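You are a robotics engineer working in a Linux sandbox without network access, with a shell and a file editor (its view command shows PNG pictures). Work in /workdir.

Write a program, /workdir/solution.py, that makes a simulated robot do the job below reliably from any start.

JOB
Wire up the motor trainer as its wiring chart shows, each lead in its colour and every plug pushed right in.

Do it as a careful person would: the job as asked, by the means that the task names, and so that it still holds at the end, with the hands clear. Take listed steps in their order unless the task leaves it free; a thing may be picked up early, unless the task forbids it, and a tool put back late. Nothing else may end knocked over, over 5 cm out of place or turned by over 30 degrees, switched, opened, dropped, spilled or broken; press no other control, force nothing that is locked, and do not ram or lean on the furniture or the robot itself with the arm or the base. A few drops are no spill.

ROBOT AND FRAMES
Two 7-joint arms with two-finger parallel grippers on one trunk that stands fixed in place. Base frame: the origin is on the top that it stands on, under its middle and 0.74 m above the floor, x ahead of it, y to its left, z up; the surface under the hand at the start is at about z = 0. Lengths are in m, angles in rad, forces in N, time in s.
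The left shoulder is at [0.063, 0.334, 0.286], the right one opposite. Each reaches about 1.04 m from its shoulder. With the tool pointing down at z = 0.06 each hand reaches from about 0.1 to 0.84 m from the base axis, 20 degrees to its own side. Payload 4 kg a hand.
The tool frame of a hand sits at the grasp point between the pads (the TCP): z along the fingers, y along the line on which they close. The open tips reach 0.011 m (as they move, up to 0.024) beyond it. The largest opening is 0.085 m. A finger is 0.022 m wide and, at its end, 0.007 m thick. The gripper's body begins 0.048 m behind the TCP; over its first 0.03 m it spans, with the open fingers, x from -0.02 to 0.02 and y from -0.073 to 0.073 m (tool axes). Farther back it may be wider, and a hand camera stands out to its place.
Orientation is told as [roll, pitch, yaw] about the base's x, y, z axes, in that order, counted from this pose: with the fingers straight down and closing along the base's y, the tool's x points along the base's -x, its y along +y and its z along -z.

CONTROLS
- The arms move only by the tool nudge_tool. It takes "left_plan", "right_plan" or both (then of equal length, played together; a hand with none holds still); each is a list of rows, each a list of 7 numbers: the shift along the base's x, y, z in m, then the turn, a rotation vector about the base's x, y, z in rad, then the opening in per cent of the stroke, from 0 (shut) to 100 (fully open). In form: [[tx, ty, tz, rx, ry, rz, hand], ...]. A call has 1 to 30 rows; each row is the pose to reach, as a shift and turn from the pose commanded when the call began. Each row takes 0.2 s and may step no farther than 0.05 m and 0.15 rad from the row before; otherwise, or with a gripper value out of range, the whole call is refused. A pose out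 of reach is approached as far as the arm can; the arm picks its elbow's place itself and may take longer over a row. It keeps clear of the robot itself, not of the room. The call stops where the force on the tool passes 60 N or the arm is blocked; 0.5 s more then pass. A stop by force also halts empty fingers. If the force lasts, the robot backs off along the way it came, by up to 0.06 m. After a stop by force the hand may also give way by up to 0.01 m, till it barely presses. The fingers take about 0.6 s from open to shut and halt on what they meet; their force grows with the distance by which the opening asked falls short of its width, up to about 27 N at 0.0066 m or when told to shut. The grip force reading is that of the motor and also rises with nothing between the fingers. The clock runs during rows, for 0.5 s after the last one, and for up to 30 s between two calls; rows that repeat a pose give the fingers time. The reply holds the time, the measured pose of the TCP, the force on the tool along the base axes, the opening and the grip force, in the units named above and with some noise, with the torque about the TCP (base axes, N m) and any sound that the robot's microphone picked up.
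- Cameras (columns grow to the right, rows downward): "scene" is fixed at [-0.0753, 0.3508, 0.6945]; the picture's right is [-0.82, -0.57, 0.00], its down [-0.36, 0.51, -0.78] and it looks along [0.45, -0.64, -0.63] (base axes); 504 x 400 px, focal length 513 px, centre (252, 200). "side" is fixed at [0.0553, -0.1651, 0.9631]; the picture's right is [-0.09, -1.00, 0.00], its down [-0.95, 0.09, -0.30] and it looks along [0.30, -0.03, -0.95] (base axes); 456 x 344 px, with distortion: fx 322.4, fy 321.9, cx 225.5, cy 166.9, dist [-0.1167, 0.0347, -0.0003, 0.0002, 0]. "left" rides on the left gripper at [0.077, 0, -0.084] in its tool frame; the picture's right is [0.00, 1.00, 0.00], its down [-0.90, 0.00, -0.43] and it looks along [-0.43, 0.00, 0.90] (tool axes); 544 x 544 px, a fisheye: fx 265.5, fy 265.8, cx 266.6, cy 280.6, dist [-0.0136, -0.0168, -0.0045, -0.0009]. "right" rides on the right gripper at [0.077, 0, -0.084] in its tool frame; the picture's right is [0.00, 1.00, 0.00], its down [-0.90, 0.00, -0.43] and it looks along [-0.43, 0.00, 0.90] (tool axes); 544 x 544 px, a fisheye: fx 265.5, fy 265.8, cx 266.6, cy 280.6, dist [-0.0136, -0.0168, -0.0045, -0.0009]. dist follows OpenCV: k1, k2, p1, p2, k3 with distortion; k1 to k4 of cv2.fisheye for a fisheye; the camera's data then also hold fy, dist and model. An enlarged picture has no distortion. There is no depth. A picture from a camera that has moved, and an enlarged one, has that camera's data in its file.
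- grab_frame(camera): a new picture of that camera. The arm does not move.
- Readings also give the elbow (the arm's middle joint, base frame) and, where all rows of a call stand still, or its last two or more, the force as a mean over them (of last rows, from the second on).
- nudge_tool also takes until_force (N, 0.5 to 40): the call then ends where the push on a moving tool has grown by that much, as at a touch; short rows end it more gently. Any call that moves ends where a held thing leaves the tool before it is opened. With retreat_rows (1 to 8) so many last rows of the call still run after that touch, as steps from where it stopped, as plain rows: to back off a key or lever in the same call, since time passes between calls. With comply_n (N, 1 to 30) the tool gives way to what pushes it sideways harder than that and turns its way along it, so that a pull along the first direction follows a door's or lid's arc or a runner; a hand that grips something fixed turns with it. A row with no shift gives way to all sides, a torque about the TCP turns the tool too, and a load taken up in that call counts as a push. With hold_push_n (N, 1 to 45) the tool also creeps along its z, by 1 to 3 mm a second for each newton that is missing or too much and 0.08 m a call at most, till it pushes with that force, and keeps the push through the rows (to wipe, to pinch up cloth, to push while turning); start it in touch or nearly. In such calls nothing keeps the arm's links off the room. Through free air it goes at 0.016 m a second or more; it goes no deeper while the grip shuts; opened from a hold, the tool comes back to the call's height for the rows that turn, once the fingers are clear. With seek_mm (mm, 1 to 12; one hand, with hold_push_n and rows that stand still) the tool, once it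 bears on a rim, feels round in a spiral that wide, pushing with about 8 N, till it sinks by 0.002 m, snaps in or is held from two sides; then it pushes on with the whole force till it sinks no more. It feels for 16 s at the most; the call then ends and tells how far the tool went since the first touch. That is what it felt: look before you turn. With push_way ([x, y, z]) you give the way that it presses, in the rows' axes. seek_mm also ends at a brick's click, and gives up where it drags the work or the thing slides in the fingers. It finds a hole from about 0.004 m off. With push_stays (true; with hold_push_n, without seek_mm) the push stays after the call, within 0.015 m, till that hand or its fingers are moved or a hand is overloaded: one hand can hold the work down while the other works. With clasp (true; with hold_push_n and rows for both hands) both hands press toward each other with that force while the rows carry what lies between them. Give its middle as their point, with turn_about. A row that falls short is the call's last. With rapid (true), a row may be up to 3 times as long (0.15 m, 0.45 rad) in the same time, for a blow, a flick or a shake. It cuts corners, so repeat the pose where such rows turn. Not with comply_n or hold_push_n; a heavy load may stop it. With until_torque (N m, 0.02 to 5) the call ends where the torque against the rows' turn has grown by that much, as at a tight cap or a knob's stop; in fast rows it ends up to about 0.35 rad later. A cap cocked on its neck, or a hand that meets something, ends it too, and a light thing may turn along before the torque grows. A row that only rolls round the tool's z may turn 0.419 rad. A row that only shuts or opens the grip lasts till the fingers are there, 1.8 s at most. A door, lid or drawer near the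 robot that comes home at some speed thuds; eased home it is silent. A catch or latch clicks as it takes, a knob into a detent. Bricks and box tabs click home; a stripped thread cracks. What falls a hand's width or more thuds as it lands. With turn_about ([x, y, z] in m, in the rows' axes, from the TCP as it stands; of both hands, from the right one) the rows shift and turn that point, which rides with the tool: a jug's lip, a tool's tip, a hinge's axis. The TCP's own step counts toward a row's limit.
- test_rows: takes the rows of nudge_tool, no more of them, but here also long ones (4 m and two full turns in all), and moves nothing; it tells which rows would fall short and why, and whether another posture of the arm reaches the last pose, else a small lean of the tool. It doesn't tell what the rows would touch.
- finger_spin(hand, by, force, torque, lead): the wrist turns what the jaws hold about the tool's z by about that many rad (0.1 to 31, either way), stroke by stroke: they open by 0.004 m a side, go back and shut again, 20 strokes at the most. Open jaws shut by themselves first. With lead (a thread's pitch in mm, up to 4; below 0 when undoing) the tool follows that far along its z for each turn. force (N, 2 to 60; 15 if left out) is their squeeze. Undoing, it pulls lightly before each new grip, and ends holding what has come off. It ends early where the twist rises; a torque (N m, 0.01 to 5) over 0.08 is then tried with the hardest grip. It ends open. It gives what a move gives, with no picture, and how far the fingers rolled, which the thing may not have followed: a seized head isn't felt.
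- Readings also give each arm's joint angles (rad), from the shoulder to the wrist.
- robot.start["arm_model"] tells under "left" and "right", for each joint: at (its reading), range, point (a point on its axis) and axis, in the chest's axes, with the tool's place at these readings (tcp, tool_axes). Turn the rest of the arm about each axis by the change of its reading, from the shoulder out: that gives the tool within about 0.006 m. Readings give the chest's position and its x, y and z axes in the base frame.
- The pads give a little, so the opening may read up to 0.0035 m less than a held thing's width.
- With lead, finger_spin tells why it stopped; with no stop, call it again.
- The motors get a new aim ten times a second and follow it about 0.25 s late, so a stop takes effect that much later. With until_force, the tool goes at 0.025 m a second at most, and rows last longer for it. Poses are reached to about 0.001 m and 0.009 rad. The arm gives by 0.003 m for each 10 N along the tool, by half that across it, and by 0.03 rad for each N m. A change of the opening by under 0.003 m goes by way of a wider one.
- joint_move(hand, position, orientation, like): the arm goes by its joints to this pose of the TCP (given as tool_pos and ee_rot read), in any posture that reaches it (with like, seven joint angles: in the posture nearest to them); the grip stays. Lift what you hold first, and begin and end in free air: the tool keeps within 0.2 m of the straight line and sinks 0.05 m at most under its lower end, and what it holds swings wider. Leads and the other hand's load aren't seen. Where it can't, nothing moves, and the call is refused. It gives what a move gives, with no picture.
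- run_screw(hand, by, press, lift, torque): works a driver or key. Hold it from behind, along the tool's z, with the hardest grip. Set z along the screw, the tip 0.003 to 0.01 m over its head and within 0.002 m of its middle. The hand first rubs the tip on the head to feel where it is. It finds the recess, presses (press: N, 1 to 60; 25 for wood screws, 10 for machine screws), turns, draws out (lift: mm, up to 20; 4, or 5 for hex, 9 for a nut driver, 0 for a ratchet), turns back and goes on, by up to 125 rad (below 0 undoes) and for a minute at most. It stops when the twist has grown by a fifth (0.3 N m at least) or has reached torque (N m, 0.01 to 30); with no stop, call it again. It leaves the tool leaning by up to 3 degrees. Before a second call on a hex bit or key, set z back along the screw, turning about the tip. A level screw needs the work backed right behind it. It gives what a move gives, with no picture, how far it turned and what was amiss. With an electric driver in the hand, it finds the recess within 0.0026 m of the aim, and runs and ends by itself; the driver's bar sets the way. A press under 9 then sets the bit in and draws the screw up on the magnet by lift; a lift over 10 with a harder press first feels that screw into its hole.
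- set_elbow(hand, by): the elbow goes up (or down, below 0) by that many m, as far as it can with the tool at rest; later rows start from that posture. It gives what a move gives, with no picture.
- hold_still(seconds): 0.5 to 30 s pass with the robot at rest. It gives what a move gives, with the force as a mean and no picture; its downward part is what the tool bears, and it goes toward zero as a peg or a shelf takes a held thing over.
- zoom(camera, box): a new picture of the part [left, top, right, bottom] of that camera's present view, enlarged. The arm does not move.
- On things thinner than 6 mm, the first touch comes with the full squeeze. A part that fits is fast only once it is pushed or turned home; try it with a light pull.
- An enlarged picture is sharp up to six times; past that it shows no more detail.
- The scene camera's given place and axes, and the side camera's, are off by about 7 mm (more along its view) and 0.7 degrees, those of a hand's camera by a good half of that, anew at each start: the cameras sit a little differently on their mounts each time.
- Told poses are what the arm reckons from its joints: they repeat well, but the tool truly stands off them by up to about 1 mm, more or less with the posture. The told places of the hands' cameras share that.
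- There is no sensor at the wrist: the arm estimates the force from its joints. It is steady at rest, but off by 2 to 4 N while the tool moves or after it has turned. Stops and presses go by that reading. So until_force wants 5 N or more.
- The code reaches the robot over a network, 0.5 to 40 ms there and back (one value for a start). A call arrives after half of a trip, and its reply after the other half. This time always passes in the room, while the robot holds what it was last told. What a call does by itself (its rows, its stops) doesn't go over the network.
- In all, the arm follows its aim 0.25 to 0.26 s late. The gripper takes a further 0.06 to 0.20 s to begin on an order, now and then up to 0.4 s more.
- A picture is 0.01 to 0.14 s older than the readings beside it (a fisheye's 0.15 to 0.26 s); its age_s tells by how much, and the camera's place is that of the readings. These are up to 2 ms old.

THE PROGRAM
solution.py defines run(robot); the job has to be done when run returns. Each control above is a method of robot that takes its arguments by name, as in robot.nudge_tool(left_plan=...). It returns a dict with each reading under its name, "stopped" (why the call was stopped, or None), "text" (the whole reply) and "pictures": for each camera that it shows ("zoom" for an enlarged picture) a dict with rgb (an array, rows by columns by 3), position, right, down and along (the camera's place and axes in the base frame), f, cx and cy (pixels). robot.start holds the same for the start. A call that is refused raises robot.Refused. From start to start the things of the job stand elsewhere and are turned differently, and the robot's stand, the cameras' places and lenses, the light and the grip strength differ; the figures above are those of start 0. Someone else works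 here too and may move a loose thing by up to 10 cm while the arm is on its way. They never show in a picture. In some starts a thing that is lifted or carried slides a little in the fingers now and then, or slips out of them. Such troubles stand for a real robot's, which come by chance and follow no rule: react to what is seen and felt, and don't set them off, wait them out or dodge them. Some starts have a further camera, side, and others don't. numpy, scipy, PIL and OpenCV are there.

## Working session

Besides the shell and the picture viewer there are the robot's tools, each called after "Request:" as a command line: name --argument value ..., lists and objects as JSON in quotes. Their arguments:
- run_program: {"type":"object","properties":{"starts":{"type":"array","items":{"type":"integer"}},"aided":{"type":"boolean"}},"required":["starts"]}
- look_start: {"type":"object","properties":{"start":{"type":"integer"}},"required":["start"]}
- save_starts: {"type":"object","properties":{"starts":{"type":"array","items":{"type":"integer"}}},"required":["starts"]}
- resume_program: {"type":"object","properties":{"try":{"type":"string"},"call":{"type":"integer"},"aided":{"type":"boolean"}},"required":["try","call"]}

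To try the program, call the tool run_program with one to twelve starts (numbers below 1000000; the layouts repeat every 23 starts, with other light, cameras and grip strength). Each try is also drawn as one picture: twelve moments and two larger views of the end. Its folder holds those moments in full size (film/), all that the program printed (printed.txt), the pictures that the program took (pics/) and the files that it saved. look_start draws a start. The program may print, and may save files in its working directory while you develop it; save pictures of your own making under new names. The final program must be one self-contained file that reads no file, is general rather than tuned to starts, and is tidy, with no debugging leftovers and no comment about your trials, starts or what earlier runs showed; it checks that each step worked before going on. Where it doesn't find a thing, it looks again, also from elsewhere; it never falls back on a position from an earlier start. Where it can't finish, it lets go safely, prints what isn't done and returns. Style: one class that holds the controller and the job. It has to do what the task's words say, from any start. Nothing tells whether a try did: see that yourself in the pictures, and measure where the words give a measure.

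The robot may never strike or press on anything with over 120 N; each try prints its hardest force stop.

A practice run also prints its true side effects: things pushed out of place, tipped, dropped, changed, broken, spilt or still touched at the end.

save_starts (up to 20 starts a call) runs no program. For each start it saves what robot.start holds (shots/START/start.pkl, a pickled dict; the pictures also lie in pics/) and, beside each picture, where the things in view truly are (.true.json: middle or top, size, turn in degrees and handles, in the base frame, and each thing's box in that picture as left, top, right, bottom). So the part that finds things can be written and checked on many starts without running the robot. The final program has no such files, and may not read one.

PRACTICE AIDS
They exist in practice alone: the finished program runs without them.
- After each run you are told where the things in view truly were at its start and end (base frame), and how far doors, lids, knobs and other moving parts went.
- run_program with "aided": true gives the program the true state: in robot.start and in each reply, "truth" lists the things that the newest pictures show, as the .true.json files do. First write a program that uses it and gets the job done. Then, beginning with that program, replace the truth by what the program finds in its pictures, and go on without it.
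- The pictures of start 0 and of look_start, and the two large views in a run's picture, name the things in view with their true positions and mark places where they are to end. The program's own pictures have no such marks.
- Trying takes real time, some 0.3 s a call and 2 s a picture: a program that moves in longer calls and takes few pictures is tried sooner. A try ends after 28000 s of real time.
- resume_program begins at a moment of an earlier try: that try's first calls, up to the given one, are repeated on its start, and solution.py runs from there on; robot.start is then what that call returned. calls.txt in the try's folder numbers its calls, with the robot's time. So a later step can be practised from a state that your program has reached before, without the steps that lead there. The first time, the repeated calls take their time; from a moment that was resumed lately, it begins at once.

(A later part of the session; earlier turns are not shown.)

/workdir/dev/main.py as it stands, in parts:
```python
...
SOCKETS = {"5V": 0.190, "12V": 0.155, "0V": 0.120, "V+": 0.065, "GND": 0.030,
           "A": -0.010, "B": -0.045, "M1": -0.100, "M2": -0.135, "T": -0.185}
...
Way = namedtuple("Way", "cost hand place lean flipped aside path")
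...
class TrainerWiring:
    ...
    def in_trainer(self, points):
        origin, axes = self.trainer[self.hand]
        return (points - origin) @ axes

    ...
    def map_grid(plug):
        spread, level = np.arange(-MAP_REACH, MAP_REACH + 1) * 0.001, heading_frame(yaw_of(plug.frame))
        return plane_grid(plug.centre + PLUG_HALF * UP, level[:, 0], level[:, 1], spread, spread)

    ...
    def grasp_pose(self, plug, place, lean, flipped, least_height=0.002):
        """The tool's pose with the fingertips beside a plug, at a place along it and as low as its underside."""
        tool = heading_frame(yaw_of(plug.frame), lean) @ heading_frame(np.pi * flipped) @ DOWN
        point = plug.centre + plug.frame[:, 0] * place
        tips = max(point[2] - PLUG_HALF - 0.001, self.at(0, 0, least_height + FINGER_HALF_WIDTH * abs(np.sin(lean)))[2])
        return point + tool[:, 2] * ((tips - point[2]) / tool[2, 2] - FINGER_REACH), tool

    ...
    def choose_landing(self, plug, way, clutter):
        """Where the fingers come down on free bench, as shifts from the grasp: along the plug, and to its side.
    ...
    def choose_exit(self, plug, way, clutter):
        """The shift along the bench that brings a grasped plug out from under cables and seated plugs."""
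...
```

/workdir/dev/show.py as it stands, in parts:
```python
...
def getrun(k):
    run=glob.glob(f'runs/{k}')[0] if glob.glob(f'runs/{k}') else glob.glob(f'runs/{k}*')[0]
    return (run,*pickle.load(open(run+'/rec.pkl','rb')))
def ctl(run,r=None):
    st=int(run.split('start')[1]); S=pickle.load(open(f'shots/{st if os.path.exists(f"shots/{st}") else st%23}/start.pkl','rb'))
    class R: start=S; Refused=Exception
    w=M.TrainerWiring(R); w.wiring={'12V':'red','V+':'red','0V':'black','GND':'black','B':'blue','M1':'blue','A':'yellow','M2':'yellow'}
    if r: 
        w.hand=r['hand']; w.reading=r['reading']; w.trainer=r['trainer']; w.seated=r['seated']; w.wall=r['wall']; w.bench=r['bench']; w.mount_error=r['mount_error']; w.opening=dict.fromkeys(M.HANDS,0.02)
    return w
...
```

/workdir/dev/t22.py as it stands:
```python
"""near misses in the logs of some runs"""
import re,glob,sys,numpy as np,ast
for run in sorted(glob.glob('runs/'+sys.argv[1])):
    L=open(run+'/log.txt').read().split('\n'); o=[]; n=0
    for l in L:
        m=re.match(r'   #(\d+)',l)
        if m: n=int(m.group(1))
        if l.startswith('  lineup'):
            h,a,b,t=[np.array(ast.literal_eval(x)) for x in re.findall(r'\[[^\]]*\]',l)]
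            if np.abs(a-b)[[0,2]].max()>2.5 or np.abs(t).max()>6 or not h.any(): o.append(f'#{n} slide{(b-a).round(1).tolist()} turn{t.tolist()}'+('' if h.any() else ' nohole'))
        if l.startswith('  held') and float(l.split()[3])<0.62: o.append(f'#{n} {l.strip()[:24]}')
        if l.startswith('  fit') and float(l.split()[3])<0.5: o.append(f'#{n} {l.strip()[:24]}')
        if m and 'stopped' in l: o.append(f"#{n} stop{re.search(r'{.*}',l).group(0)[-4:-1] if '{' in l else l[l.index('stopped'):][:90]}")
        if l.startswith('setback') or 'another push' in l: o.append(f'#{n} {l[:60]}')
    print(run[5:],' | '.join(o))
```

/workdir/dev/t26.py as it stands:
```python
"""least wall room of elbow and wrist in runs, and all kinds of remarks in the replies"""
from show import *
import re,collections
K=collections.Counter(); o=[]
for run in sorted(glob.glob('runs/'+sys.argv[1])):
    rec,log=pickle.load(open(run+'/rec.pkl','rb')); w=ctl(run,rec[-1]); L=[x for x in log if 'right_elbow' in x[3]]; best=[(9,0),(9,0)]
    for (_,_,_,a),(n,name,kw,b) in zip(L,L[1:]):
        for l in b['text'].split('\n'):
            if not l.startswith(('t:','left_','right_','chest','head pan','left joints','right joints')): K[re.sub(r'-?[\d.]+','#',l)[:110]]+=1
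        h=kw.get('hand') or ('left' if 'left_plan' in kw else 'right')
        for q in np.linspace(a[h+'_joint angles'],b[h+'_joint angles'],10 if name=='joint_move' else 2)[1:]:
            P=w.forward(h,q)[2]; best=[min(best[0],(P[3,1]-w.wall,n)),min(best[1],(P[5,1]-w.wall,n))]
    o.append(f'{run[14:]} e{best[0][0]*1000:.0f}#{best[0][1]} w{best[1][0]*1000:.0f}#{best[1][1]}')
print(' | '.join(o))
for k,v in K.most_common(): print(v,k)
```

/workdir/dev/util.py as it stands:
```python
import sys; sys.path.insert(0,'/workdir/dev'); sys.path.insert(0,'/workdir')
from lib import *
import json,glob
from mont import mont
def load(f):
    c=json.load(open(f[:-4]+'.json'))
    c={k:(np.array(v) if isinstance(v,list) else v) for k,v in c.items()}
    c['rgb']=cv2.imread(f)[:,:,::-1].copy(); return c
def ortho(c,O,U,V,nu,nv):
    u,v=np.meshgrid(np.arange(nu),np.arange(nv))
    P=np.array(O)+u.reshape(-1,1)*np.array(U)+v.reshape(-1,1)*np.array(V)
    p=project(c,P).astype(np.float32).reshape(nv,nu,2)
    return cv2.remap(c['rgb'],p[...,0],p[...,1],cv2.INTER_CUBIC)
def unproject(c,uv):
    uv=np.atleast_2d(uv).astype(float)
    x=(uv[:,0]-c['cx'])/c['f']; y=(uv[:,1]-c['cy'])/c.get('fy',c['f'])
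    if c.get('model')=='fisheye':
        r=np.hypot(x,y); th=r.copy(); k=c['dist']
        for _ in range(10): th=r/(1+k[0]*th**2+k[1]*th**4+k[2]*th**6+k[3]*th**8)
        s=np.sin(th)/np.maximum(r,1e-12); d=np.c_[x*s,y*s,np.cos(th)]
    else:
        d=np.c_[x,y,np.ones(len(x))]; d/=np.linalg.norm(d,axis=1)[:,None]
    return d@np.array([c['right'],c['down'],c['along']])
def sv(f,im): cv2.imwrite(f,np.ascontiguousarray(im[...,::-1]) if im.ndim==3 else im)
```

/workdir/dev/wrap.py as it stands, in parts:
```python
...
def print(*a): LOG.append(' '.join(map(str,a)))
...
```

Request:
run_program --starts '[141100,473261,479813,463797,269820,120153,947100,226688,468514,731520,245767,75482]'

```text
start 141100: the program ran to its end; ended at 396 s after 267 calls; force stops 0; side effects: none; picture: runs/025_start141100/film.png
truly, at the start (base frame, m): black lead middle [0.242, 0.06, 0.003]; black plug middle [0.33, 0.109, 0.006], turned -76.0 degrees; black plug middle [0.342, 0.057, 0.006], turned -76.0 degrees; red lead middle [0.222, -0.081, 0.003]; red plug middle [0.308, -0.025, 0.006], turned -69.0 degrees; red plug middle [0.32, -0.075, 0.006], turned -71.0 degrees; blue lead middle [0.215, -0.16, 0.003]; blue plug middle [0.306, -0.124, 0.006], turned -83.0 degrees; blue plug middle [0.316, -0.171, 0.006], turned -86.0 degrees; yellow lead middle [0.209, -0.288, 0.003]; yellow plug middle [0.294, -0.235, 0.006], turned -74.0 degrees; yellow plug middle [0.31, -0.287, 0.006], turned -74.0 degrees; wiring chart middle [0.597, -0.095, 0.133], turned -90.0 degrees; blue upper arm middle [0.298, 0.317, 0.131], turned to 43.0 degrees (shut 30.0, open 120.0); training arm turntable middle [0.325, 0.284, 0.079], turned to 40.0 degrees (shut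 -60.0, open 60.0); green forearm middle [0.267, 0.354, 0.163], turned to -96.0 degrees (shut -105.0, open 20.0)
truly, at the end (base frame, m): black lead middle [0.288, -0.015, 0.021]; black plug middle [0.382, 0.025, 0.036], turned -90.0 degrees; black plug middle [0.382, -0.065, 0.036], turned -90.0 degrees; red lead middle [0.288, 0.014, 0.019]; red plug middle [0.382, 0.06, 0.036], turned -90.0 degrees; red plug middle [0.382, -0.03, 0.036], turned -90.0 degrees; blue lead middle [0.287, -0.168, 0.021]; blue plug middle [0.382, -0.14, 0.036], turned -91.0 degrees; blue plug middle [0.382, -0.195, 0.036], turned -90.0 degrees; yellow lead middle [0.291, -0.167, 0.019]; yellow plug middle [0.382, -0.105, 0.036], turned -90.0 degrees; yellow plug middle [0.382, -0.23, 0.036], turned -90.0 degrees
truly, parts that move: blue upper arm turns from 30 (shut) to 120 (open) degrees: 43 at the start, 43 to 43 on the way, 43 at the end; training arm turntable turns from -60 (shut) to 60 (open) degrees: 40 at the start, 40 to 40 on the way, 40 at the end; green forearm turns from -105 (shut) to 20 (open) degrees: -96 at the start, -96 to -96 on the way, -96 at the end; orange claw turns from -80 (shut) to 80 (open) degrees: 45 at the start, 45 to 45 on the way, 45 at the end
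setback: the red plug had to be set aside first
all eight plugs are in | seeks 0 pops 0 refused 0 leant 0

start 473261: the program ran to its end; ended at 420 s after 298 calls; force stops 0; side effects: none; picture: runs/025_start473261/film.png
truly, at the start (base frame, m): black lead middle [0.188, 0.119, 0.003]; black plug middle [0.288, 0.129, 0.006], turned -100.0 degrees; black plug middle [0.279, 0.076, 0.006], turned -100.0 degrees; red lead middle [0.25, 0.041, 0.003]; red plug middle [0.349, 0.065, 0.006], turned -95.0 degrees; red plug middle [0.344, 0.011, 0.006], turned -95.0 degrees; blue lead middle [0.204, -0.106, 0.003]; blue plug middle [0.304, -0.098, 0.006], turned -101.0 degrees; blue plug middle [0.294, -0.151, 0.006], turned -101.0 degrees; yellow lead middle [0.209, -0.227, 0.003]; yellow plug middle [0.308, -0.21, 0.006], turned -96.0 degrees; yellow plug middle [0.302, -0.264, 0.006], turned -96.0 degrees; wiring chart middle [0.599, -0.086, 0.133], turned -89.0 degrees; training arm turntable middle [0.325, 0.284, 0.079], turned to 40.0 degrees (shut -60.0, open 60.0); blue upper arm middle [0.298, 0.317, 0.131], turned to 43.0 degrees (shut 30.0, open 120.0); green forearm middle [0.267, 0.354, 0.163], turned to -96.0 degrees (shut -105.0, open 20.0)
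truly, at the end (base frame, m): black lead middle [0.288, -0.02, 0.021]; black plug middle [0.382, 0.025, 0.036], turned -90.0 degrees; black plug middle [0.382, -0.065, 0.036], turned -90.0 degrees; red lead middle [0.288, 0.01, 0.019]; red plug middle [0.382, 0.06, 0.036], turned -90.0 degrees; red plug middle [0.382, -0.03, 0.036], turned -90.0 degrees; blue lead middle [0.29, -0.167, 0.015]; blue plug middle [0.382, -0.14, 0.036], turned -90.0 degrees; blue plug middle [0.382, -0.195, 0.036], turned -90.0 degrees; yellow lead middle [0.29, -0.167, 0.021]; yellow plug middle [0.382, -0.105, 0.036], turned -90.0 degrees; yellow plug middle [0.382, -0.23, 0.036], turned -90.0 degrees
truly, parts that move: training arm turntable turns from -60 (shut) to 60 (open) degrees: 40 at the start, 40 to 40 on the way, 40 at the end; blue upper arm turns from 30 (shut) to 120 (open) degrees: 43 at the start, 43 to 43 on the way, 43 at the end; green forearm turns from -105 (shut) to 20 (open) degrees: -96 at the start, -96 to -96 on the way, -96 at the end; orange claw turns from -80 (shut) to 80 (open) degrees: 45 at the start, 45 to 45 on the way, 45 at the end
setback: the fingers met something beside the plug
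the blue plug in M1 gets another push
all eight plugs are in | seeks 0 pops 0 refused 0 leant 0

start 479813: the program ran to its end; ended at 396 s after 251 calls; force stops 0; side effects: none; picture: runs/025_start479813/film.png
truly, at the start (base frame, m): black lead middle [0.233, 0.003, 0.003]; black plug middle [0.334, -0.005, 0.006], turned -110.0 degrees; black plug middle [0.315, -0.056, 0.006], turned -110.0 degrees; red lead middle [0.189, -0.178, 0.003]; red plug middle [0.267, -0.115, 0.006], turned -66.0 degrees; red plug middle [0.288, -0.164, 0.006], turned -66.0 degrees; blue lead middle [0.251, -0.28, 0.003]; blue plug middle [0.344, -0.242, 0.006], turned -83.0 degrees; blue plug middle [0.35, -0.296, 0.006], turned -83.0 degrees; yellow lead middle [0.221, -0.404, 0.003]; yellow plug middle [0.304, -0.347, 0.006], turned -71.0 degrees; yellow plug middle [0.322, -0.398, 0.006], turned -71.0 degrees; wiring chart middle [0.594, -0.199, 0.133], turned -92.0 degrees; blue upper arm middle [0.298, 0.217, 0.131], turned to 43.0 degrees (shut 30.0, open 120.0); training arm turntable middle [0.325, 0.184, 0.079], turned to 40.0 degrees (shut -60.0, open 60.0); green forearm middle [0.267, 0.254, 0.163], turned to -96.0 degrees (shut -105.0, open 20.0)
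truly, at the end (base frame, m): black lead middle [0.288, -0.121, 0.021]; black plug middle [0.382, -0.075, 0.036], turned -89.0 degrees; black plug middle [0.382, -0.165, 0.036], turned -90.0 degrees; red lead middle [0.288, -0.085, 0.02]; red plug middle [0.382, -0.04, 0.036], turned -90.0 degrees; red plug middle [0.382, -0.13, 0.036], turned -90.0 degrees; blue lead middle [0.287, -0.267, 0.02]; blue plug middle [0.382, -0.24, 0.036], turned -90.0 degrees; blue plug middle [0.382, -0.295, 0.036], turned -90.0 degrees; yellow lead middle [0.29, -0.267, 0.023]; yellow plug middle [0.382, -0.205, 0.036], turned -90.0 degrees; yellow plug middle [0.382, -0.33, 0.036], turned -90.0 degrees
truly, parts that move: blue upper arm turns from 30 (shut) to 120 (open) degrees: 43 at the start, 43 to 43 on the way, 43 at the end; training arm turntable turns from -60 (shut) to 60 (open) degrees: 40 at the start, 40 to 40 on the way, 40 at the end; green forearm turns from -105 (shut) to 20 (open) degrees: -96 at the start, -96 to -96 on the way, -96 at the end; orange claw turns from -80 (shut) to 80 (open) degrees: 45 at the start, 45 to 45 on the way, 45 at the end
all eight plugs are in | seeks 0 pops 0 refused 0 leant 0

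start 463797: the program ran to its end; ended at 376 s after 247 calls; force stops 0; side effects: none; picture: runs/025_start463797/film.png
truly, at the start (base frame, m): black lead middle [0.138, 0.041, 0.003]; black plug middle [0.231, 0.08, 0.006], turned -83.0 degrees; black plug middle [0.237, 0.026, 0.006], turned -83.0 degrees; red lead middle [0.134, -0.112, 0.003]; red plug middle [0.222, -0.067, 0.006], turned -74.0 degrees; red plug middle [0.232, -0.1, 0.006], turned -71.0 degrees; blue lead middle [0.151, -0.182, 0.003]; blue plug middle [0.249, -0.167, 0.006], turned -94.0 degrees; blue plug middle [0.245, -0.217, 0.006], turned -98.0 degrees; yellow lead middle [0.195, -0.313, 0.003]; yellow plug middle [0.295, -0.315, 0.006], turned -107.0 degrees; yellow plug middle [0.28, -0.367, 0.006], turned -107.0 degrees; wiring chart middle [0.54, -0.02, 0.133], turned -89.0 degrees
truly, at the end (base frame, m): black lead middle [0.238, -0.07, 0.022]; black plug middle [0.332, -0.025, 0.036], turned -90.0 degrees; black plug middle [0.332, -0.115, 0.036], turned -90.0 degrees; red lead middle [0.238, -0.035, 0.019]; red plug middle [0.332, 0.01, 0.036], turned -90.0 degrees; red plug middle [0.332, -0.08, 0.036], turned -90.0 degrees; blue lead middle [0.237, -0.218, 0.019]; blue plug middle [0.332, -0.19, 0.036], turned -90.0 degrees; blue plug middle [0.332, -0.245, 0.036], turned -90.0 degrees; yellow lead middle [0.24, -0.217, 0.023]; yellow plug middle [0.332, -0.155, 0.036], turned -90.0 degrees; yellow plug middle [0.332, -0.28, 0.036], turned -90.0 degrees
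truly, parts that move: training arm turntable turns from -60 (shut) to 60 (open) degrees: 40 at the start, 40 to 40 on the way, 40 at the end; blue upper arm turns from 30 (shut) to 120 (open) degrees: 43 at the start, 43 to 43 on the way, 43 at the end; green forearm turns from -105 (shut) to 20 (open) degrees: -96 at the start, -96 to -96 on the way, -96 at the end; orange claw turns from -80 (shut) to 80 (open) degrees: 45 at the start, 45 to 45 on the way, 45 at the end
all eight plugs are in | seeks 0 pops 0 refused 0 leant 0

start 269820: the program ran to its end; ended at 349 s after 250 calls; force stops 0; side effects: none; picture: runs/025_start269820/film.png
truly, at the start (base frame, m): black lead middle [0.273, 0.004, 0.003]; black plug middle [0.37, 0.031, 0.006], turned -90.0 degrees; black plug middle [0.37, -0.023, 0.006], turned -90.0 degrees; red lead middle [0.245, -0.09, 0.003]; red plug middle [0.341, -0.058, 0.006], turned -87.0 degrees; red plug middle [0.344, -0.112, 0.006], turned -87.0 degrees; blue lead middle [0.274, -0.251, 0.003]; blue plug middle [0.341, -0.174, 0.006], turned -57.0 degrees; blue plug middle [0.37, -0.22, 0.006], turned -56.0 degrees; yellow lead middle [0.223, -0.256, 0.005]; yellow plug middle [0.321, -0.282, 0.006], turned -120.0 degrees; yellow plug middle [0.294, -0.326, 0.006], turned -119.0 degrees; blue upper arm middle [0.348, 0.267, 0.131], turned to 43.0 degrees (shut 30.0, open 120.0); training arm turntable middle [0.375, 0.234, 0.079], turned to 40.0 degrees (shut -60.0, open 60.0); wiring chart middle [0.647, -0.145, 0.133], turned -90.0 degrees; green forearm middle [0.317, 0.304, 0.163], turned to -96.0 degrees (shut -105.0, open 20.0)
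truly, at the end (base frame, m): black lead middle [0.338, -0.07, 0.021]; black plug middle [0.432, -0.025, 0.036], turned -90.0 degrees; black plug middle [0.432, -0.115, 0.036], turned -90.0 degrees; red lead middle [0.338, -0.036, 0.019]; red plug middle [0.432, 0.01, 0.036], turned -89.0 degrees; red plug middle [0.432, -0.08, 0.036], turned -90.0 degrees; blue lead middle [0.337, -0.217, 0.019]; blue plug middle [0.432, -0.19, 0.036], turned -90.0 degrees; blue plug middle [0.432, -0.245, 0.036], turned -90.0 degrees; yellow lead middle [0.34, -0.217, 0.022]; yellow plug middle [0.432, -0.155, 0.036], turned -90.0 degrees; yellow plug middle [0.432, -0.28, 0.036], turned -90.0 degrees
truly, parts that move: blue upper arm turns from 30 (shut) to 120 (open) degrees: 43 at the start, 43 to 43 on the way, 43 at the end; training arm turntable turns from -60 (shut) to 60 (open) degrees: 40 at the start, 40 to 40 on the way, 40 at the end; green forearm turns from -105 (shut) to 20 (open) degrees: -96 at the start, -96 to -96 on the way, -96 at the end; orange claw turns from -80 (shut) to 80 (open) degrees: 45 at the start, 45 to 45 on the way, 45 at the end
all eight plugs are in | seeks 0 pops 0 refused 0 leant 0

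start 120153: the program ran to its end; ended at 384 s after 252 calls; force stops 0; side effects: none; picture: runs/025_start120153/film.png
truly, at the start (base frame, m): black lead middle [0.189, 0.042, 0.003]; black plug middle [0.274, 0.096, 0.006], turned -73.0 degrees; black plug middle [0.29, 0.044, 0.006], turned -73.0 degrees; red lead middle [0.249, -0.055, 0.003]; red plug middle [0.348, -0.037, 0.006], turned -95.0 degrees; red plug middle [0.343, -0.091, 0.006], turned -95.0 degrees; blue lead middle [0.215, -0.134, 0.003]; blue plug middle [0.315, -0.134, 0.006], turned -105.0 degrees; blue plug middle [0.301, -0.186, 0.006], turned -105.0 degrees; yellow lead middle [0.199, -0.264, 0.003]; yellow plug middle [0.299, -0.272, 0.006], turned -110.0 degrees; yellow plug middle [0.281, -0.323, 0.006], turned -110.0 degrees; wiring chart middle [0.597, -0.095, 0.133], turned -90.0 degrees; blue upper arm middle [0.298, 0.317, 0.131], turned to 43.0 degrees (shut 30.0, open 120.0); training arm turntable middle [0.325, 0.284, 0.079], turned to 40.0 degrees (shut -60.0, open 60.0); green forearm middle [0.267, 0.354, 0.163], turned to -96.0 degrees (shut -105.0, open 20.0)
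truly, at the end (base frame, m): black lead middle [0.289, -0.011, 0.021]; black plug middle [0.382, 0.025, 0.036], turned -90.0 degrees; black plug middle [0.382, -0.065, 0.036], turned -90.0 degrees; red lead middle [0.29, 0.003, 0.02]; red plug middle [0.382, 0.06, 0.036], turned -90.0 degrees; red plug middle [0.382, -0.03, 0.036], turned -90.0 degrees; blue lead middle [0.287, -0.168, 0.02]; blue plug middle [0.382, -0.14, 0.036], turned -91.0 degrees; blue plug middle [0.382, -0.195, 0.036], turned -90.0 degrees; yellow lead middle [0.29, -0.167, 0.023]; yellow plug middle [0.382, -0.105, 0.036], turned -90.0 degrees; yellow plug middle [0.382, -0.23, 0.036], turned -90.0 degrees
truly, parts that move: blue upper arm turns from 30 (shut) to 120 (open) degrees: 43 at the start, 43 to 43 on the way, 43 at the end; training arm turntable turns from -60 (shut) to 60 (open) degrees: 40 at the start, 40 to 40 on the way, 40 at the end; green forearm turns from -105 (shut) to 20 (open) degrees: -96 at the start, -96 to -96 on the way, -96 at the end; orange claw turns from -80 (shut) to 80 (open) degrees: 45 at the start, 45 to 45 on the way, 45 at the end
all eight plugs are in | seeks 1 pops 0 refused 0 leant 0

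start 947100: the program ran to its end; ended at 406 s after 270 calls; force stops 0; side effects: none; picture: runs/025_start947100/film.png
truly, at the start (base frame, m): black lead middle [0.284, 0.08, 0.003]; black plug middle [0.384, 0.074, 0.006], turned -109.0 degrees; black plug middle [0.366, 0.023, 0.006], turned -109.0 degrees; red lead middle [0.274, -0.052, 0.003]; red plug middle [0.369, -0.02, 0.006], turned -86.0 degrees; red plug middle [0.372, -0.074, 0.006], turned -86.0 degrees; blue lead middle [0.241, -0.117, 0.003]; blue plug middle [0.341, -0.123, 0.006], turned -109.0 degrees; blue plug middle [0.324, -0.174, 0.006], turned -110.0 degrees; yellow lead middle [0.29, -0.254, 0.003]; yellow plug middle [0.39, -0.24, 0.006], turned -98.0 degrees; yellow plug middle [0.382, -0.294, 0.006], turned -98.0 degrees; wiring chart middle [0.647, -0.095, 0.133], turned -90.0 degrees; training arm turntable middle [0.375, 0.284, 0.079], turned to 40.0 degrees (shut -60.0, open 60.0); blue upper arm middle [0.348, 0.318, 0.131], turned to 43.0 degrees (shut 30.0, open 120.0); green forearm middle [0.317, 0.354, 0.163], turned to -96.0 degrees (shut -105.0, open 20.0)
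truly, at the end (base frame, m): black lead middle [0.34, -0.006, 0.02]; black plug middle [0.432, 0.025, 0.036], turned -90.0 degrees; black plug middle [0.432, -0.065, 0.036], turned -90.0 degrees; red lead middle [0.338, 0.008, 0.021]; red plug middle [0.432, 0.06, 0.036], turned -90.0 degrees; red plug middle [0.432, -0.03, 0.036], turned -90.0 degrees; blue lead middle [0.339, -0.173, 0.023]; blue plug middle [0.432, -0.14, 0.036], turned -90.0 degrees; blue plug middle [0.432, -0.195, 0.036], turned -90.0 degrees; yellow lead middle [0.341, -0.169, 0.019]; yellow plug middle [0.432, -0.105, 0.036], turned -90.0 degrees; yellow plug middle [0.432, -0.23, 0.036], turned -90.0 degrees
truly, parts that move: training arm turntable turns from -60 (shut) to 60 (open) degrees: 40 at the start, 40 to 40 on the way, 40 at the end; blue upper arm turns from 30 (shut) to 120 (open) degrees: 43 at the start, 43 to 43 on the way, 43 at the end; green forearm turns from -105 (shut) to 20 (open) degrees: -96 at the start, -96 to -96 on the way, -96 at the end
setback: the red plug had to be set aside first
all eight plugs are in | seeks 0 pops 0 refused 0 leant 0

start 226688: the program ran to its end; ended at 342 s after 251 calls; force stops 0; side effects: none; picture: runs/025_start226688/film.png
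truly, at the start (base frame, m): black lead middle [0.266, 0.006, 0.003]; black plug middle [0.357, 0.05, 0.006], turned -80.0 degrees; black plug middle [0.366, -0.003, 0.006], turned -80.0 degrees; red lead middle [0.251, -0.129, 0.004]; red plug middle [0.327, -0.063, 0.006], turned -64.0 degrees; red plug middle [0.35, -0.112, 0.006], turned -65.0 degrees; blue lead middle [0.286, -0.188, 0.004]; blue plug middle [0.386, -0.175, 0.006], turned -97.0 degrees; blue plug middle [0.378, -0.229, 0.006], turned -100.0 degrees; yellow lead middle [0.292, -0.408, 0.003]; yellow plug middle [0.367, -0.341, 0.006], turned -63.0 degrees; yellow plug middle [0.391, -0.389, 0.006], turned -63.0 degrees; wiring chart middle [0.647, -0.145, 0.133], turned -90.0 degrees; blue upper arm middle [0.348, 0.268, 0.131], turned to 43.0 degrees (shut 30.0, open 120.0); training arm turntable middle [0.375, 0.234, 0.079], turned to 40.0 degrees (shut -60.0, open 60.0); green forearm middle [0.317, 0.304, 0.163], turned to -96.0 degrees (shut -105.0, open 20.0)
truly, at the end (base frame, m): black lead middle [0.338, -0.07, 0.023]; black plug middle [0.432, -0.025, 0.036], turned -90.0 degrees; black plug middle [0.432, -0.115, 0.036], turned -90.0 degrees; red lead middle [0.356, -0.072, 0.024]; red plug middle [0.432, 0.01, 0.036], turned -89.0 degrees; red plug middle [0.432, -0.08, 0.036], turned -90.0 degrees; blue lead middle [0.351, -0.183, 0.02]; blue plug middle [0.432, -0.19, 0.036], turned -90.0 degrees; blue plug middle [0.432, -0.245, 0.036], turned -90.0 degrees; yellow lead middle [0.34, -0.217, 0.022]; yellow plug middle [0.432, -0.155, 0.036], turned -90.0 degrees; yellow plug middle [0.432, -0.28, 0.036], turned -90.0 degrees
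truly, parts that move: blue upper arm turns from 30 (shut) to 120 (open) degrees: 43 at the start, 43 to 43 on the way, 43 at the end; training arm turntable turns from -60 (shut) to 60 (open) degrees: 40 at the start, 40 to 40 on the way, 40 at the end; green forearm turns from -105 (shut) to 20 (open) degrees: -96 at the start, -96 to -96 on the way, -96 at the end; orange claw turns from -80 (shut) to 80 (open) degrees: 45 at the start, 45 to 45 on the way, 45 at the end
all eight plugs are in | seeks 0 pops 0 refused 0 leant 0

start 468514: the program ran to its end; ended at 377 s after 248 calls; force stops 0; side effects: none; picture: runs/025_start468514/film.png
truly, at the start (base frame, m): black lead middle [0.197, 0.03, 0.003]; black plug middle [0.283, 0.083, 0.006], turned -74.0 degrees; black plug middle [0.298, 0.031, 0.006], turned -74.0 degrees; red lead middle [0.246, -0.049, 0.003]; red plug middle [0.346, -0.032, 0.006], turned -96.0 degrees; red plug middle [0.34, -0.086, 0.006], turned -96.0 degrees; blue lead middle [0.205, -0.167, 0.003]; blue plug middle [0.3, -0.135, 0.006], turned -87.0 degrees; blue plug middle [0.303, -0.189, 0.006], turned -87.0 degrees; yellow lead middle [0.244, -0.281, 0.003]; yellow plug middle [0.344, -0.27, 0.006], turned -99.0 degrees; yellow plug middle [0.335, -0.324, 0.006], turned -99.0 degrees; wiring chart middle [0.594, -0.093, 0.133], turned -88.0 degrees; blue upper arm middle [0.298, 0.317, 0.131], turned to 43.0 degrees (shut 30.0, open 120.0); training arm turntable middle [0.325, 0.284, 0.079], turned to 40.0 degrees (shut -60.0, open 60.0); green forearm middle [0.267, 0.354, 0.163], turned to -96.0 degrees (shut -105.0, open 20.0)
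truly, at the end (base frame, m): black lead middle [0.289, -0.01, 0.021]; black plug middle [0.382, 0.025, 0.036], turned -91.0 degrees; black plug middle [0.382, -0.065, 0.036], turned -91.0 degrees; red lead middle [0.29, 0.003, 0.02]; red plug middle [0.382, 0.06, 0.036], turned -90.0 degrees; red plug middle [0.382, -0.03, 0.036], turned -90.0 degrees; blue lead middle [0.287, -0.167, 0.02]; blue plug middle [0.382, -0.14, 0.036], turned -90.0 degrees; blue plug middle [0.382, -0.195, 0.036], turned -90.0 degrees; yellow lead middle [0.29, -0.167, 0.023]; yellow plug middle [0.382, -0.105, 0.036], turned -90.0 degrees; yellow plug middle [0.382, -0.23, 0.036], turned -90.0 degrees
truly, parts that move: blue upper arm turns from 30 (shut) to 120 (open) degrees: 43 at the start, 43 to 43 on the way, 43 at the end; training arm turntable turns from -60 (shut) to 60 (open) degrees: 40 at the start, 40 to 40 on the way, 40 at the end; green forearm turns from -105 (shut) to 20 (open) degrees: -96 at the start, -96 to -96 on the way, -96 at the end; orange claw turns from -80 (shut) to 80 (open) degrees: 45 at the start, 45 to 45 on the way, 45 at the end
all eight plugs are in | seeks 0 pops 0 refused 0 leant 0

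start 731520: the program ran to its end; ended at 375 s after 254 calls; force stops 0; side effects: none; picture: runs/025_start731520/film.png
truly, at the start (base frame, m): black lead middle [0.25, 0.038, 0.003]; black plug middle [0.343, 0.076, 0.006], turned -83.0 degrees; black plug middle [0.349, 0.022, 0.006], turned -83.0 degrees; red lead middle [0.171, -0.056, 0.003]; red plug middle [0.265, -0.02, 0.006], turned -85.0 degrees; red plug middle [0.27, -0.074, 0.006], turned -85.0 degrees; blue lead middle [0.231, -0.177, 0.003]; blue plug middle [0.327, -0.148, 0.006], turned -88.0 degrees; blue plug middle [0.328, -0.202, 0.006], turned -88.0 degrees; yellow lead middle [0.167, -0.238, 0.003]; yellow plug middle [0.268, -0.239, 0.006], turned -106.0 degrees; yellow plug middle [0.253, -0.291, 0.006], turned -106.0 degrees; wiring chart middle [0.598, -0.056, 0.133], turned -89.0 degrees; blue upper arm middle [0.298, 0.317, 0.131], turned to 43.0 degrees (shut 30.0, open 120.0); training arm turntable middle [0.325, 0.284, 0.079], turned to 40.0 degrees (shut -60.0, open 60.0); green forearm middle [0.267, 0.354, 0.163], turned to -96.0 degrees (shut -105.0, open 20.0)
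truly, at the end (base frame, m): black lead middle [0.288, -0.02, 0.021]; black plug middle [0.382, 0.025, 0.036], turned -90.0 degrees; black plug middle [0.382, -0.065, 0.036], turned -90.0 degrees; red lead middle [0.292, 0.005, 0.018]; red plug middle [0.382, 0.06, 0.036], turned -91.0 degrees; red plug middle [0.382, -0.03, 0.036], turned -90.0 degrees; blue lead middle [0.287, -0.167, 0.02]; blue plug middle [0.382, -0.14, 0.036], turned -90.0 degrees; blue plug middle [0.382, -0.195, 0.036], turned -90.0 degrees; yellow lead middle [0.29, -0.167, 0.023]; yellow plug middle [0.382, -0.105, 0.036], turned -90.0 degrees; yellow plug middle [0.382, -0.23, 0.036], turned -90.0 degrees
truly, parts that move: blue upper arm turns from 30 (shut) to 120 (open) degrees: 43 at the start, 43 to 43 on the way, 43 at the end; training arm turntable turns from -60 (shut) to 60 (open) degrees: 40 at the start, 40 to 40 on the way, 40 at the end; green forearm turns from -105 (shut) to 20 (open) degrees: -96 at the start, -96 to -96 on the way, -96 at the end
all eight plugs are in | seeks 0 pops 0 refused 0 leant 0

start 245767: the program ran to its end; ended at 370 s after 249 calls; force stops 0; side effects: none; picture: runs/025_start245767/film.png
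truly, at the start (base frame, m): black lead middle [0.251, 0.04, 0.003]; black plug middle [0.318, 0.115, 0.006], turned -57.0 degrees; black plug middle [0.347, 0.069, 0.006], turned -57.0 degrees; red lead middle [0.203, -0.014, 0.004]; red plug middle [0.298, 0.018, 0.006], turned -86.0 degrees; red plug middle [0.301, -0.036, 0.006], turned -87.0 degrees; blue lead middle [0.223, -0.085, 0.003]; blue plug middle [0.323, -0.094, 0.006], turned -111.0 degrees; blue plug middle [0.303, -0.145, 0.006], turned -111.0 degrees; yellow lead middle [0.19, -0.288, 0.003]; yellow plug middle [0.28, -0.244, 0.006], turned -79.0 degrees; yellow plug middle [0.29, -0.297, 0.006], turned -79.0 degrees; wiring chart middle [0.599, -0.099, 0.133], turned -90.0 degrees; training arm turntable middle [0.325, 0.284, 0.079], turned to 40.0 degrees (shut -60.0, open 60.0); blue upper arm middle [0.298, 0.317, 0.131], turned to 43.0 degrees (shut 30.0, open 120.0); green forearm middle [0.267, 0.354, 0.163], turned to -96.0 degrees (shut -105.0, open 20.0)
truly, at the end (base frame, m): black lead middle [0.288, -0.02, 0.022]; black plug middle [0.382, 0.025, 0.036], turned -90.0 degrees; black plug middle [0.382, -0.065, 0.036], turned -90.0 degrees; red lead middle [0.288, 0.015, 0.019]; red plug middle [0.382, 0.06, 0.036], turned -90.0 degrees; red plug middle [0.382, -0.03, 0.036], turned -90.0 degrees; blue lead middle [0.287, -0.168, 0.02]; blue plug middle [0.382, -0.14, 0.036], turned -90.0 degrees; blue plug middle [0.382, -0.195, 0.036], turned -90.0 degrees; yellow lead middle [0.29, -0.167, 0.023]; yellow plug middle [0.382, -0.105, 0.036], turned -90.0 degrees; yellow plug middle [0.382, -0.23, 0.036], turned -90.0 degrees
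truly, parts that move: training arm turntable turns from -60 (shut) to 60 (open) degrees: 40 at the start, 40 to 40 on the way, 40 at the end; blue upper arm turns from 30 (shut) to 120 (open) degrees: 43 at the start, 43 to 43 on the way, 43 at the end; green forearm turns from -105 (shut) to 20 (open) degrees: -96 at the start, -96 to -96 on the way, -96 at the end; orange claw turns from -80 (shut) to 80 (open) degrees: 45 at the start, 45 to 45 on the way, 45 at the end
all eight plugs are in | seeks 0 pops 0 refused 0 leant 0

start 75482: the program ran to its end; ended at 380 s after 252 calls; force stops 0; side effects: none; picture: runs/025_start75482/film.png
truly, at the start (base frame, m): black lead middle [0.233, 0.043, 0.003]; black plug middle [0.334, 0.048, 0.006], turned -103.0 degrees; black plug middle [0.322, -0.005, 0.006], turned -103.0 degrees; red lead middle [0.238, -0.042, 0.003]; red plug middle [0.337, -0.058, 0.006], turned -115.0 degrees; red plug middle [0.314, -0.107, 0.006], turned -115.0 degrees; blue lead middle [0.245, -0.17, 0.003]; blue plug middle [0.345, -0.169, 0.006], turned -105.0 degrees; blue plug middle [0.331, -0.221, 0.006], turned -105.0 degrees; yellow lead middle [0.235, -0.243, 0.003]; yellow plug middle [0.332, -0.268, 0.006], turned -120.0 degrees; yellow plug middle [0.305, -0.315, 0.006], turned -120.0 degrees; wiring chart middle [0.647, -0.142, 0.133], turned -89.0 degrees; training arm turntable middle [0.375, 0.234, 0.079], turned to 40.0 degrees (shut -60.0, open 60.0); blue upper arm middle [0.348, 0.267, 0.131], turned to 43.0 degrees (shut 30.0, open 120.0); green forearm middle [0.317, 0.304, 0.163], turned to -96.0 degrees (shut -105.0, open 20.0)
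truly, at the end (base frame, m): black lead middle [0.339, -0.061, 0.02]; black plug middle [0.432, -0.025, 0.036], turned -90.0 degrees; black plug middle [0.432, -0.115, 0.036], turned -90.0 degrees; red lead middle [0.34, -0.047, 0.019]; red plug middle [0.432, 0.01, 0.036], turned -90.0 degrees; red plug middle [0.432, -0.08, 0.036], turned -90.0 degrees; blue lead middle [0.337, -0.217, 0.019]; blue plug middle [0.432, -0.19, 0.036], turned -90.0 degrees; blue plug middle [0.432, -0.245, 0.036], turned -90.0 degrees; yellow lead middle [0.34, -0.217, 0.022]; yellow plug middle [0.432, -0.155, 0.036], turned -90.0 degrees; yellow plug middle [0.432, -0.28, 0.036], turned -90.0 degrees
truly, parts that move: training arm turntable turns from -60 (shut) to 60 (open) degrees: 40 at the start, 40 to 40 on the way, 40 at the end; blue upper arm turns from 30 (shut) to 120 (open) degrees: 43 at the start, 43 to 43 on the way, 43 at the end; green forearm turns from -105 (shut) to 20 (open) degrees: -96 at the start, -96 to -96 on the way, -96 at the end
all eight plugs are in | seeks 0 pops 0 refused 0 leant 0
```

```bash
cd /workdir; f(){ grep -v '^  found' $1 | grep -v 'zoom$' | grep -v 'grab_frame$' | sed -e "s/('q'.*])//" | cut -c1-165 | grep -v ' joint '; }
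f runs/024_start10/log.txt | grep -A6 'plug in V+ gets' ; echo ----; f runs/025_start120153/log.txt | grep -B12 -A5 seek_mm; echo ----; f runs/025_start473261/log.txt | grep -B10 -A1 '^setback'; python dev/t22.py '025_*' | cut -c1-250;  python dev/t26.py '025_*' | cut -c1-420
```

```text
the red plug in V+ gets another push
   #269 nudge r t=438.0 [0.3745, -0.1303, 0.0777] [-0.004, -0.002, 0.002] F [0.6, 0.0, 2.5] w 0.0199   
   #270 nudge r t=439.7 [0.3744, -0.1301, 0.0528] [-0.002, -0.002, 0.003] F [-0.3, -0.8, 0.9] w 0.0197 {'until_force': 6}  
   #271 nudge r t=440.9 [0.3744, -0.1302, 0.053] [-0.002, -0.002, 0.003] F [0.3, -0.5, 0.4] w 0.012   
   #272 nudge r t=442.9 [0.3747, -0.1304, 0.0533] [-0.002, 0.016, 0.004] F [-1.6, 0.2, -0.5] w 0.012 {'until_force': 24}  ["stopped in row 6 (right hand): the force 
   #273 nudge r t=443.9 [0.3747, -0.1304, 0.0533] [-0.002, 0.018, 0.005] F [-3.0, 0.1, 0.1] w 0.012   
   #274 nudge r t=445.0 [0.3756, -0.1308, 0.0533] [-0.002, 0.018, 0.005] F [1.2, -1.7, -2.7] w 0.0197   
----
  fit2 blue score 0.88 [-66.6, -28.8, 7.4] 
  WAY 0.10 ('left', -0.004, 0.0, False, None) landing [0.0, 0.0]
   #79 nudge l t=146.6 [0.3238, -0.1244, 0.0715] [0.002, -0.002, 0.386] F [1.1, -1.9, -1.1] w 0.0199   
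   #80 nudge l t=148.9 [0.324, -0.124, 0.0256] [0.003, -0.002, 0.386] F [0.7, 0.0, 0.6] w 0.0199 {'until_force': 6}  
   #81 nudge l t=150.8 [0.3247, -0.1249, 0.0269] [0.002, -0.002, 0.386] F [-0.1, 0.1, 3.4] w 0.0131   
  exit [0.0, 0.0]
   #82 nudge l t=154.2 [0.3496, -0.1389, 0.0563] [0.0, -0.003, 0.007] F [0.6, 0.3, 0.5] w 0.0131   
   #83 nudge l t=155.3 [0.3496, -0.139, 0.056] [0.0, -0.003, 0.007] F [0.9, 0.8, 0.1] w 0.0131   
  held blue score 0.78 
  lineup hole [-0.0, 0.4, 0.7] grip [-4.2, 0.0, 20.8] -> [-4.8, 2.4, 20.6] turn [-0.0, -0.2, -1.9]
   #85 nudge l t=157.2 [0.3579, -0.1415, 0.0581] [-0.001, 0.007, -0.031] F [-0.6, 0.9, 0.9] w 0.0131   
   #86 nudge l t=159.5 [0.3624, -0.1423, 0.057] [-0.002, 0.012, -0.04] F [-0.8, -0.2, 1.8] w 0.0131 {'until_force': 16}  ["stopped in row 8 (left hand): the force on
   #87 nudge l t=164.1 [0.3762, -0.1395, 0.0572] [0.005, 0.035, -0.025] F [-1.6, -1.3, -0.9] w 0.0131 {'seek_mm': 4}  ['the left tool went since the first touch: [0.
   #88 nudge l t=165.4 [0.3766, -0.1396, 0.0573] [0.012, 0.052, -0.031] F [-16.7, 2.1, 4.7] w 0.0131   
  depth 13.5
   #89 nudge l t=166.8 [0.3764, -0.1396, 0.0569] [0.007, 0.038, -0.026] F [-2.1, -1.0, -0.2] w 0.0131   
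   #90 nudge l t=167.9 [0.378, -0.1395, 0.057] [0.007, 0.038, -0.026] F [0.0, -0.4, -0.4] w 0.0196   
   #91 nudge l t=169.2 [0.3804, -0.1399, 0.1402] [0.007, 0.038, -0.026] F [0.5, -2.2, -0.8] w 0.0196   
----
   #188 nudge l t=294.6 [0.3223, -0.0947, 0.2352] [0.002, 0.0, -0.002] F [1.2, 0.3, -0.3] w 0.0195   
MOVE yellow [-88.0, -115.0] yaw -8 -> A hind 0.81 cost 0.19 ('left', -0.004, 0.0, False, None) 0.1s
   #193 nudge l t=298.4 [0.3835, -0.21, 0.1651] [0.002, 0.0, -0.002] F [1.4, 0.9, -1.0] w 0.0195   
   #196 nudge l t=302.1 [0.3926, -0.1199, 0.1388] [0.002, 0.0, -0.002] F [1.1, 0.3, -1.0] w 0.0195   
  fit1 yellow score 1.00 [-88.5, -114.5, 3.8] 
  fit2 yellow score 0.82 [-88.6, -114.5, 6.5] 
  WAY 0.53 ('left', -0.004, 0.0, False, None) landing [36.0, 0.0]
   #199 nudge l t=305.7 [0.3384, -0.2127, 0.0727] [0.002, 0.0, -0.101] F [1.7, 0.8, -0.3] w 0.0195   
   #200 nudge l t=307.8 [0.3387, -0.2139, 0.0484] [0.002, -0.002, -0.101] F [-1.0, 0.3, 2.4] w 0.0195 {'until_force': 6}  ["stopped in row 8 (left hand): the force o
   #201 nudge l t=309.1 [0.339, -0.2136, 0.0456] [0.002, -0.003, -0.101] F [-0.6, -0.5, 4.5] w 0.0195 {'until_force': 6}  ["stopped in row 4 (left hand): the force o
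setback: the fingers met something beside the plug
   #202 nudge l t=310.4 [0.3381, -0.2123, 0.1378] [0.0, -0.002, -0.101] F [0.3, 0.1, 0.5] w 0.0195   
025_start120153 #86 stop 16 | #87 stop: 4 | #232 slide[-2.6, 1.6, 0.3] turn[-0.1, -0.8, -0.6]
025_start141100 #229 setback: the red plug had to be set aside first
025_start226688 
025_start245767 
025_start269820 #182 held black score 0.59
025_start463797 #179 held black score 0.60 | #179 slide[1.1, 0.8, 2.9] turn[0.0, 4.7, -0.0]
025_start468514 #180 slide[0.7, 2.1, 3.1] turn[0.1, 1.4, -1.0]
025_start473261 #132 held black score 0.59 | #200 stop: 6 | #201 stop: 6 | #201 setback: the fingers met something beside the plug | #214 the blue plug in M1 gets another push | #248 stop: 6
025_start479813 
025_start731520 
025_start75482 #133 held black score 0.59 | #233 stop 16
025_start947100 #232 setback: the red plug had to be set aside first
120153 e92#28 w130#3 | 141100 e94#28 w134#42 | 226688 e152#42 w100#222 | 245767 e94#28 w131#3 | 269820 e155#42 w174#42 | 463797 e148#34 w173#218 | 468514 e95#28 w135#3 | 473261 e95#28 w134#3 | 479813 e121#38 w106#222 | 731520 e103#28 w143#42 | 75482 e154#42 w177#3 | 947100 e101#28 w117#122
96 heard: snap
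5 stopped in row # (left hand): the force on the tool changed by as much as was asked; the commanded pose now li
1 the left tool went since the first touch: [#, #, #]
1 stopped in row # (left hand): it sank and bears again, or is held from two sides; the commanded pose is now th
```

```bash
cd /workdir; python dev/show.py 025_start473261 194 197 213 2>&1 | tail -3; grep -E '^   #(19[3-8]|21[0-4]) ' runs/025_start473261/log.txt | cut -c1-60;  grep -E -A12 '^MOVE yellow' runs/025_start473261/log.txt | grep -E 'MOVE|WAY'; grep -E -B3 -A3 '#248 ' runs/025_start473261/log.txt | cut -c1-150
```

```text
   #193 nudge l t=298.4 [0.3835, -0.21, 0.1651] [0.002, 0.0,
   #194 zoom
   #195 joint l t=301.2 [0.3932, -0.1194, 0.1393] [0.0, 0.0,
   #196 nudge l t=302.1 [0.3926, -0.1199, 0.1388] [0.002, 0.
   #197 zoom
   #198 joint l t=304.2 [0.3026, -0.2089, 0.14] [0.002, -0.0
   #210 nudge l t=317.0 [0.4321, -0.1671, 0.165] [0.0, 0.001
   #211 zoom
   #212 zoom
   #213 zoom
   #214 zoom
MOVE yellow [-88.0, -115.0] yaw -8 -> A hind 0.81 cost 0.19 ('left', -0.004, 0.0, False, None) 0.1s
  WAY 0.53 ('left', -0.004, 0.0, False, None) landing [36.0, 0.0]
MOVE yellow [-88.0, -115.0] yaw -8 -> A hind 0.81 cost 0.74 ('left', -0.01, 0.0, False, None) 0.1s
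  WAY 1.04 ('left', -0.004, 0.0, False, None) landing [34.0, -0.0]
MOVE yellow [-88.0, -169.0] yaw -53 -> M2 hind 0.37 cost 0.49 ('left', -0.004, 0.0, False, None) 0.2s
  WAY 0.44 ('left', -0.004, 0.0, False, None) landing [0.0, 0.0]
  WAY 1.04 ('left', -0.004, 0.0, False, None) landing [34.0, -0.0]
   #246 joint l t=350.8 [0.3029, -0.2094, 0.1413] [0.0, -0.004, -0.1] F [-1.3, -0.2, -0.7] w 0.0195  ('q', [1.115, 0.808, -0.063, 1.178, 0.052, 1.155,
   #247 nudge l t=352.3 [0.3365, -0.2128, 0.0744] [0.002, -0.004, -0.1] F [-0.6, 0.2, 0.7] w 0.0195   
   #248 nudge l t=354.4 [0.3356, -0.2129, 0.0453] [0.002, -0.002, -0.1] F [-1.7, -0.1, 0.7] w 0.0195 {'until_force': 6}  ["stopped in row 8 (left hand
   #249 nudge l t=355.8 [0.3377, -0.2121, 0.0289] [0.0, 0.005, -0.105] F [-2.4, -0.5, 3.9] w 0.0195 {'until_force': 6}  
   #250 nudge l t=358.4 [0.3037, -0.2082, 0.0273] [-0.002, 0.003, -0.107] F [0.3, -0.7, -1.2] w 0.0195 {'until_force': 7}  
   #251 nudge l t=359.6 [0.3037, -0.2082, 0.0273] [-0.002, 0.003, -0.107] F [0.3, -0.8, -1.7] w 0.012   
```

View /workdir/v/a.png

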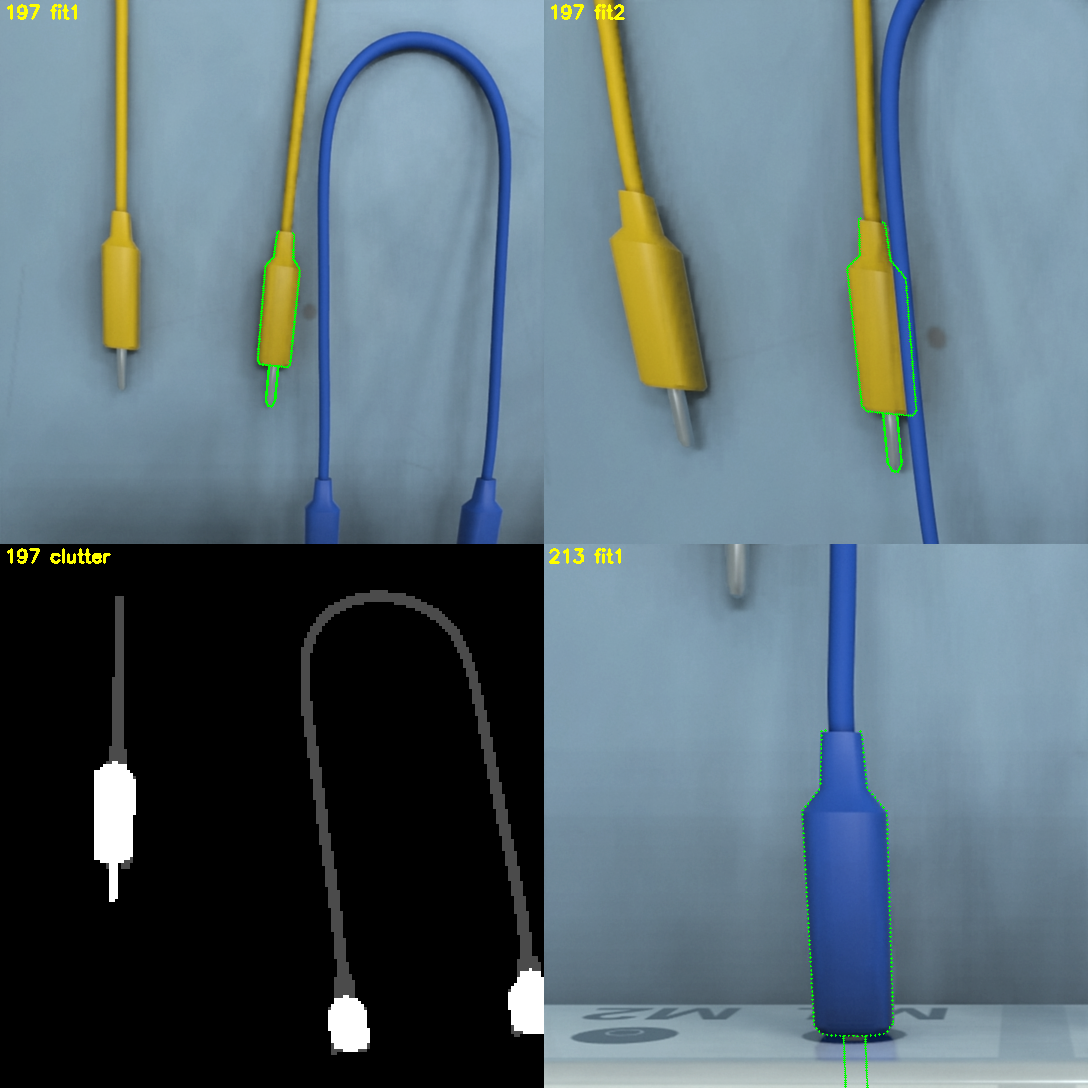

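```bash
cd /workdir; cat > dev/t27.py <<'E'
"""landings with the stretch of cable behind seated plugs counted as rigid"""
from show import *
import re
for run in sorted(sum((glob.glob('runs/'+g) for g in sys.argv[1:]),[]),key=lambda r:int(r.split('start')[1])%23):
    rec,log=pickle.load(open(run+'/rec.pkl','rb')); L=open(run+'/log.txt').read().split('\n'); o=[]
    ways={}; n=0
    for l in L:
        m=re.match(r'   #(\d+)',l)
        if m: n=int(m.group(1))
        if l.startswith('  WAY'): ways[n]=eval(re.search(r'\(.*\)',l).group(0))
    for r in rec:
        if r['kind']!='clutter' or r['n'] not in ways: continue
        w=ctl(run,r); plug,c=r['plug'],r['clutter']; hand,place,lean,flipped,aside=ways[r['n']]
        x,y,_=np.moveaxis(w.in_trainer(w.map_grid(plug)),-1,0); c2=c.copy()
        for name in w.seated: c2[(np.abs(y-M.SOCKETS[name])<0.002)&(x>-0.065)&(x<0)]=4
        way=M.Way(0,hand,place,lean,flipped,aside,[None,w.grasp_pose(plug,place,lean,flipped)])
        res=[]
        for cc in (c,c2):
            a,b=w.choose_landing(plug,way,cc); e=w.choose_exit(plug,way,cc)
            res.append((*np.round(plug.frame.T@(a+b)*1000)[:2].astype(int).tolist(),'x',*np.round(plug.frame.T@e*1000)[:2].astype(int).tolist()))
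        if res[0]!=res[1]: o.append(f"#{r['n']} {plug.colour[:3]}{np.round(w.in_trainer(plug.centre)[:2]*1000).astype(int).tolist()} {res[0]}->{res[1]}".replace("'",""))
    if o: print(int(run.split('start')[1])%23,run[5:8]+run[14:],' | '.join(o))
E
python dev/t27.py '021_*' '022_*' '023_*' '025_*'
```

```text
Traceback (most recent call last):
  File "/workdir/dev/t27.py", line 14, in <module>
    x,y,_=np.moveaxis(w.in_trainer(w.map_grid(plug)),-1,0); c2=c.copy()
                                   ~~~~~~~~~~^^^^^^
  File "/workdir/dev/main.py", line 896, in map_grid
    spread, level = np.arange(-MAP_REACH, MAP_REACH + 1) * 0.001, heading_frame(yaw_of(plug.frame))
                                                                                       ^^^^^^^^^^
AttributeError: 'list' object has no attribute 'frame'
```

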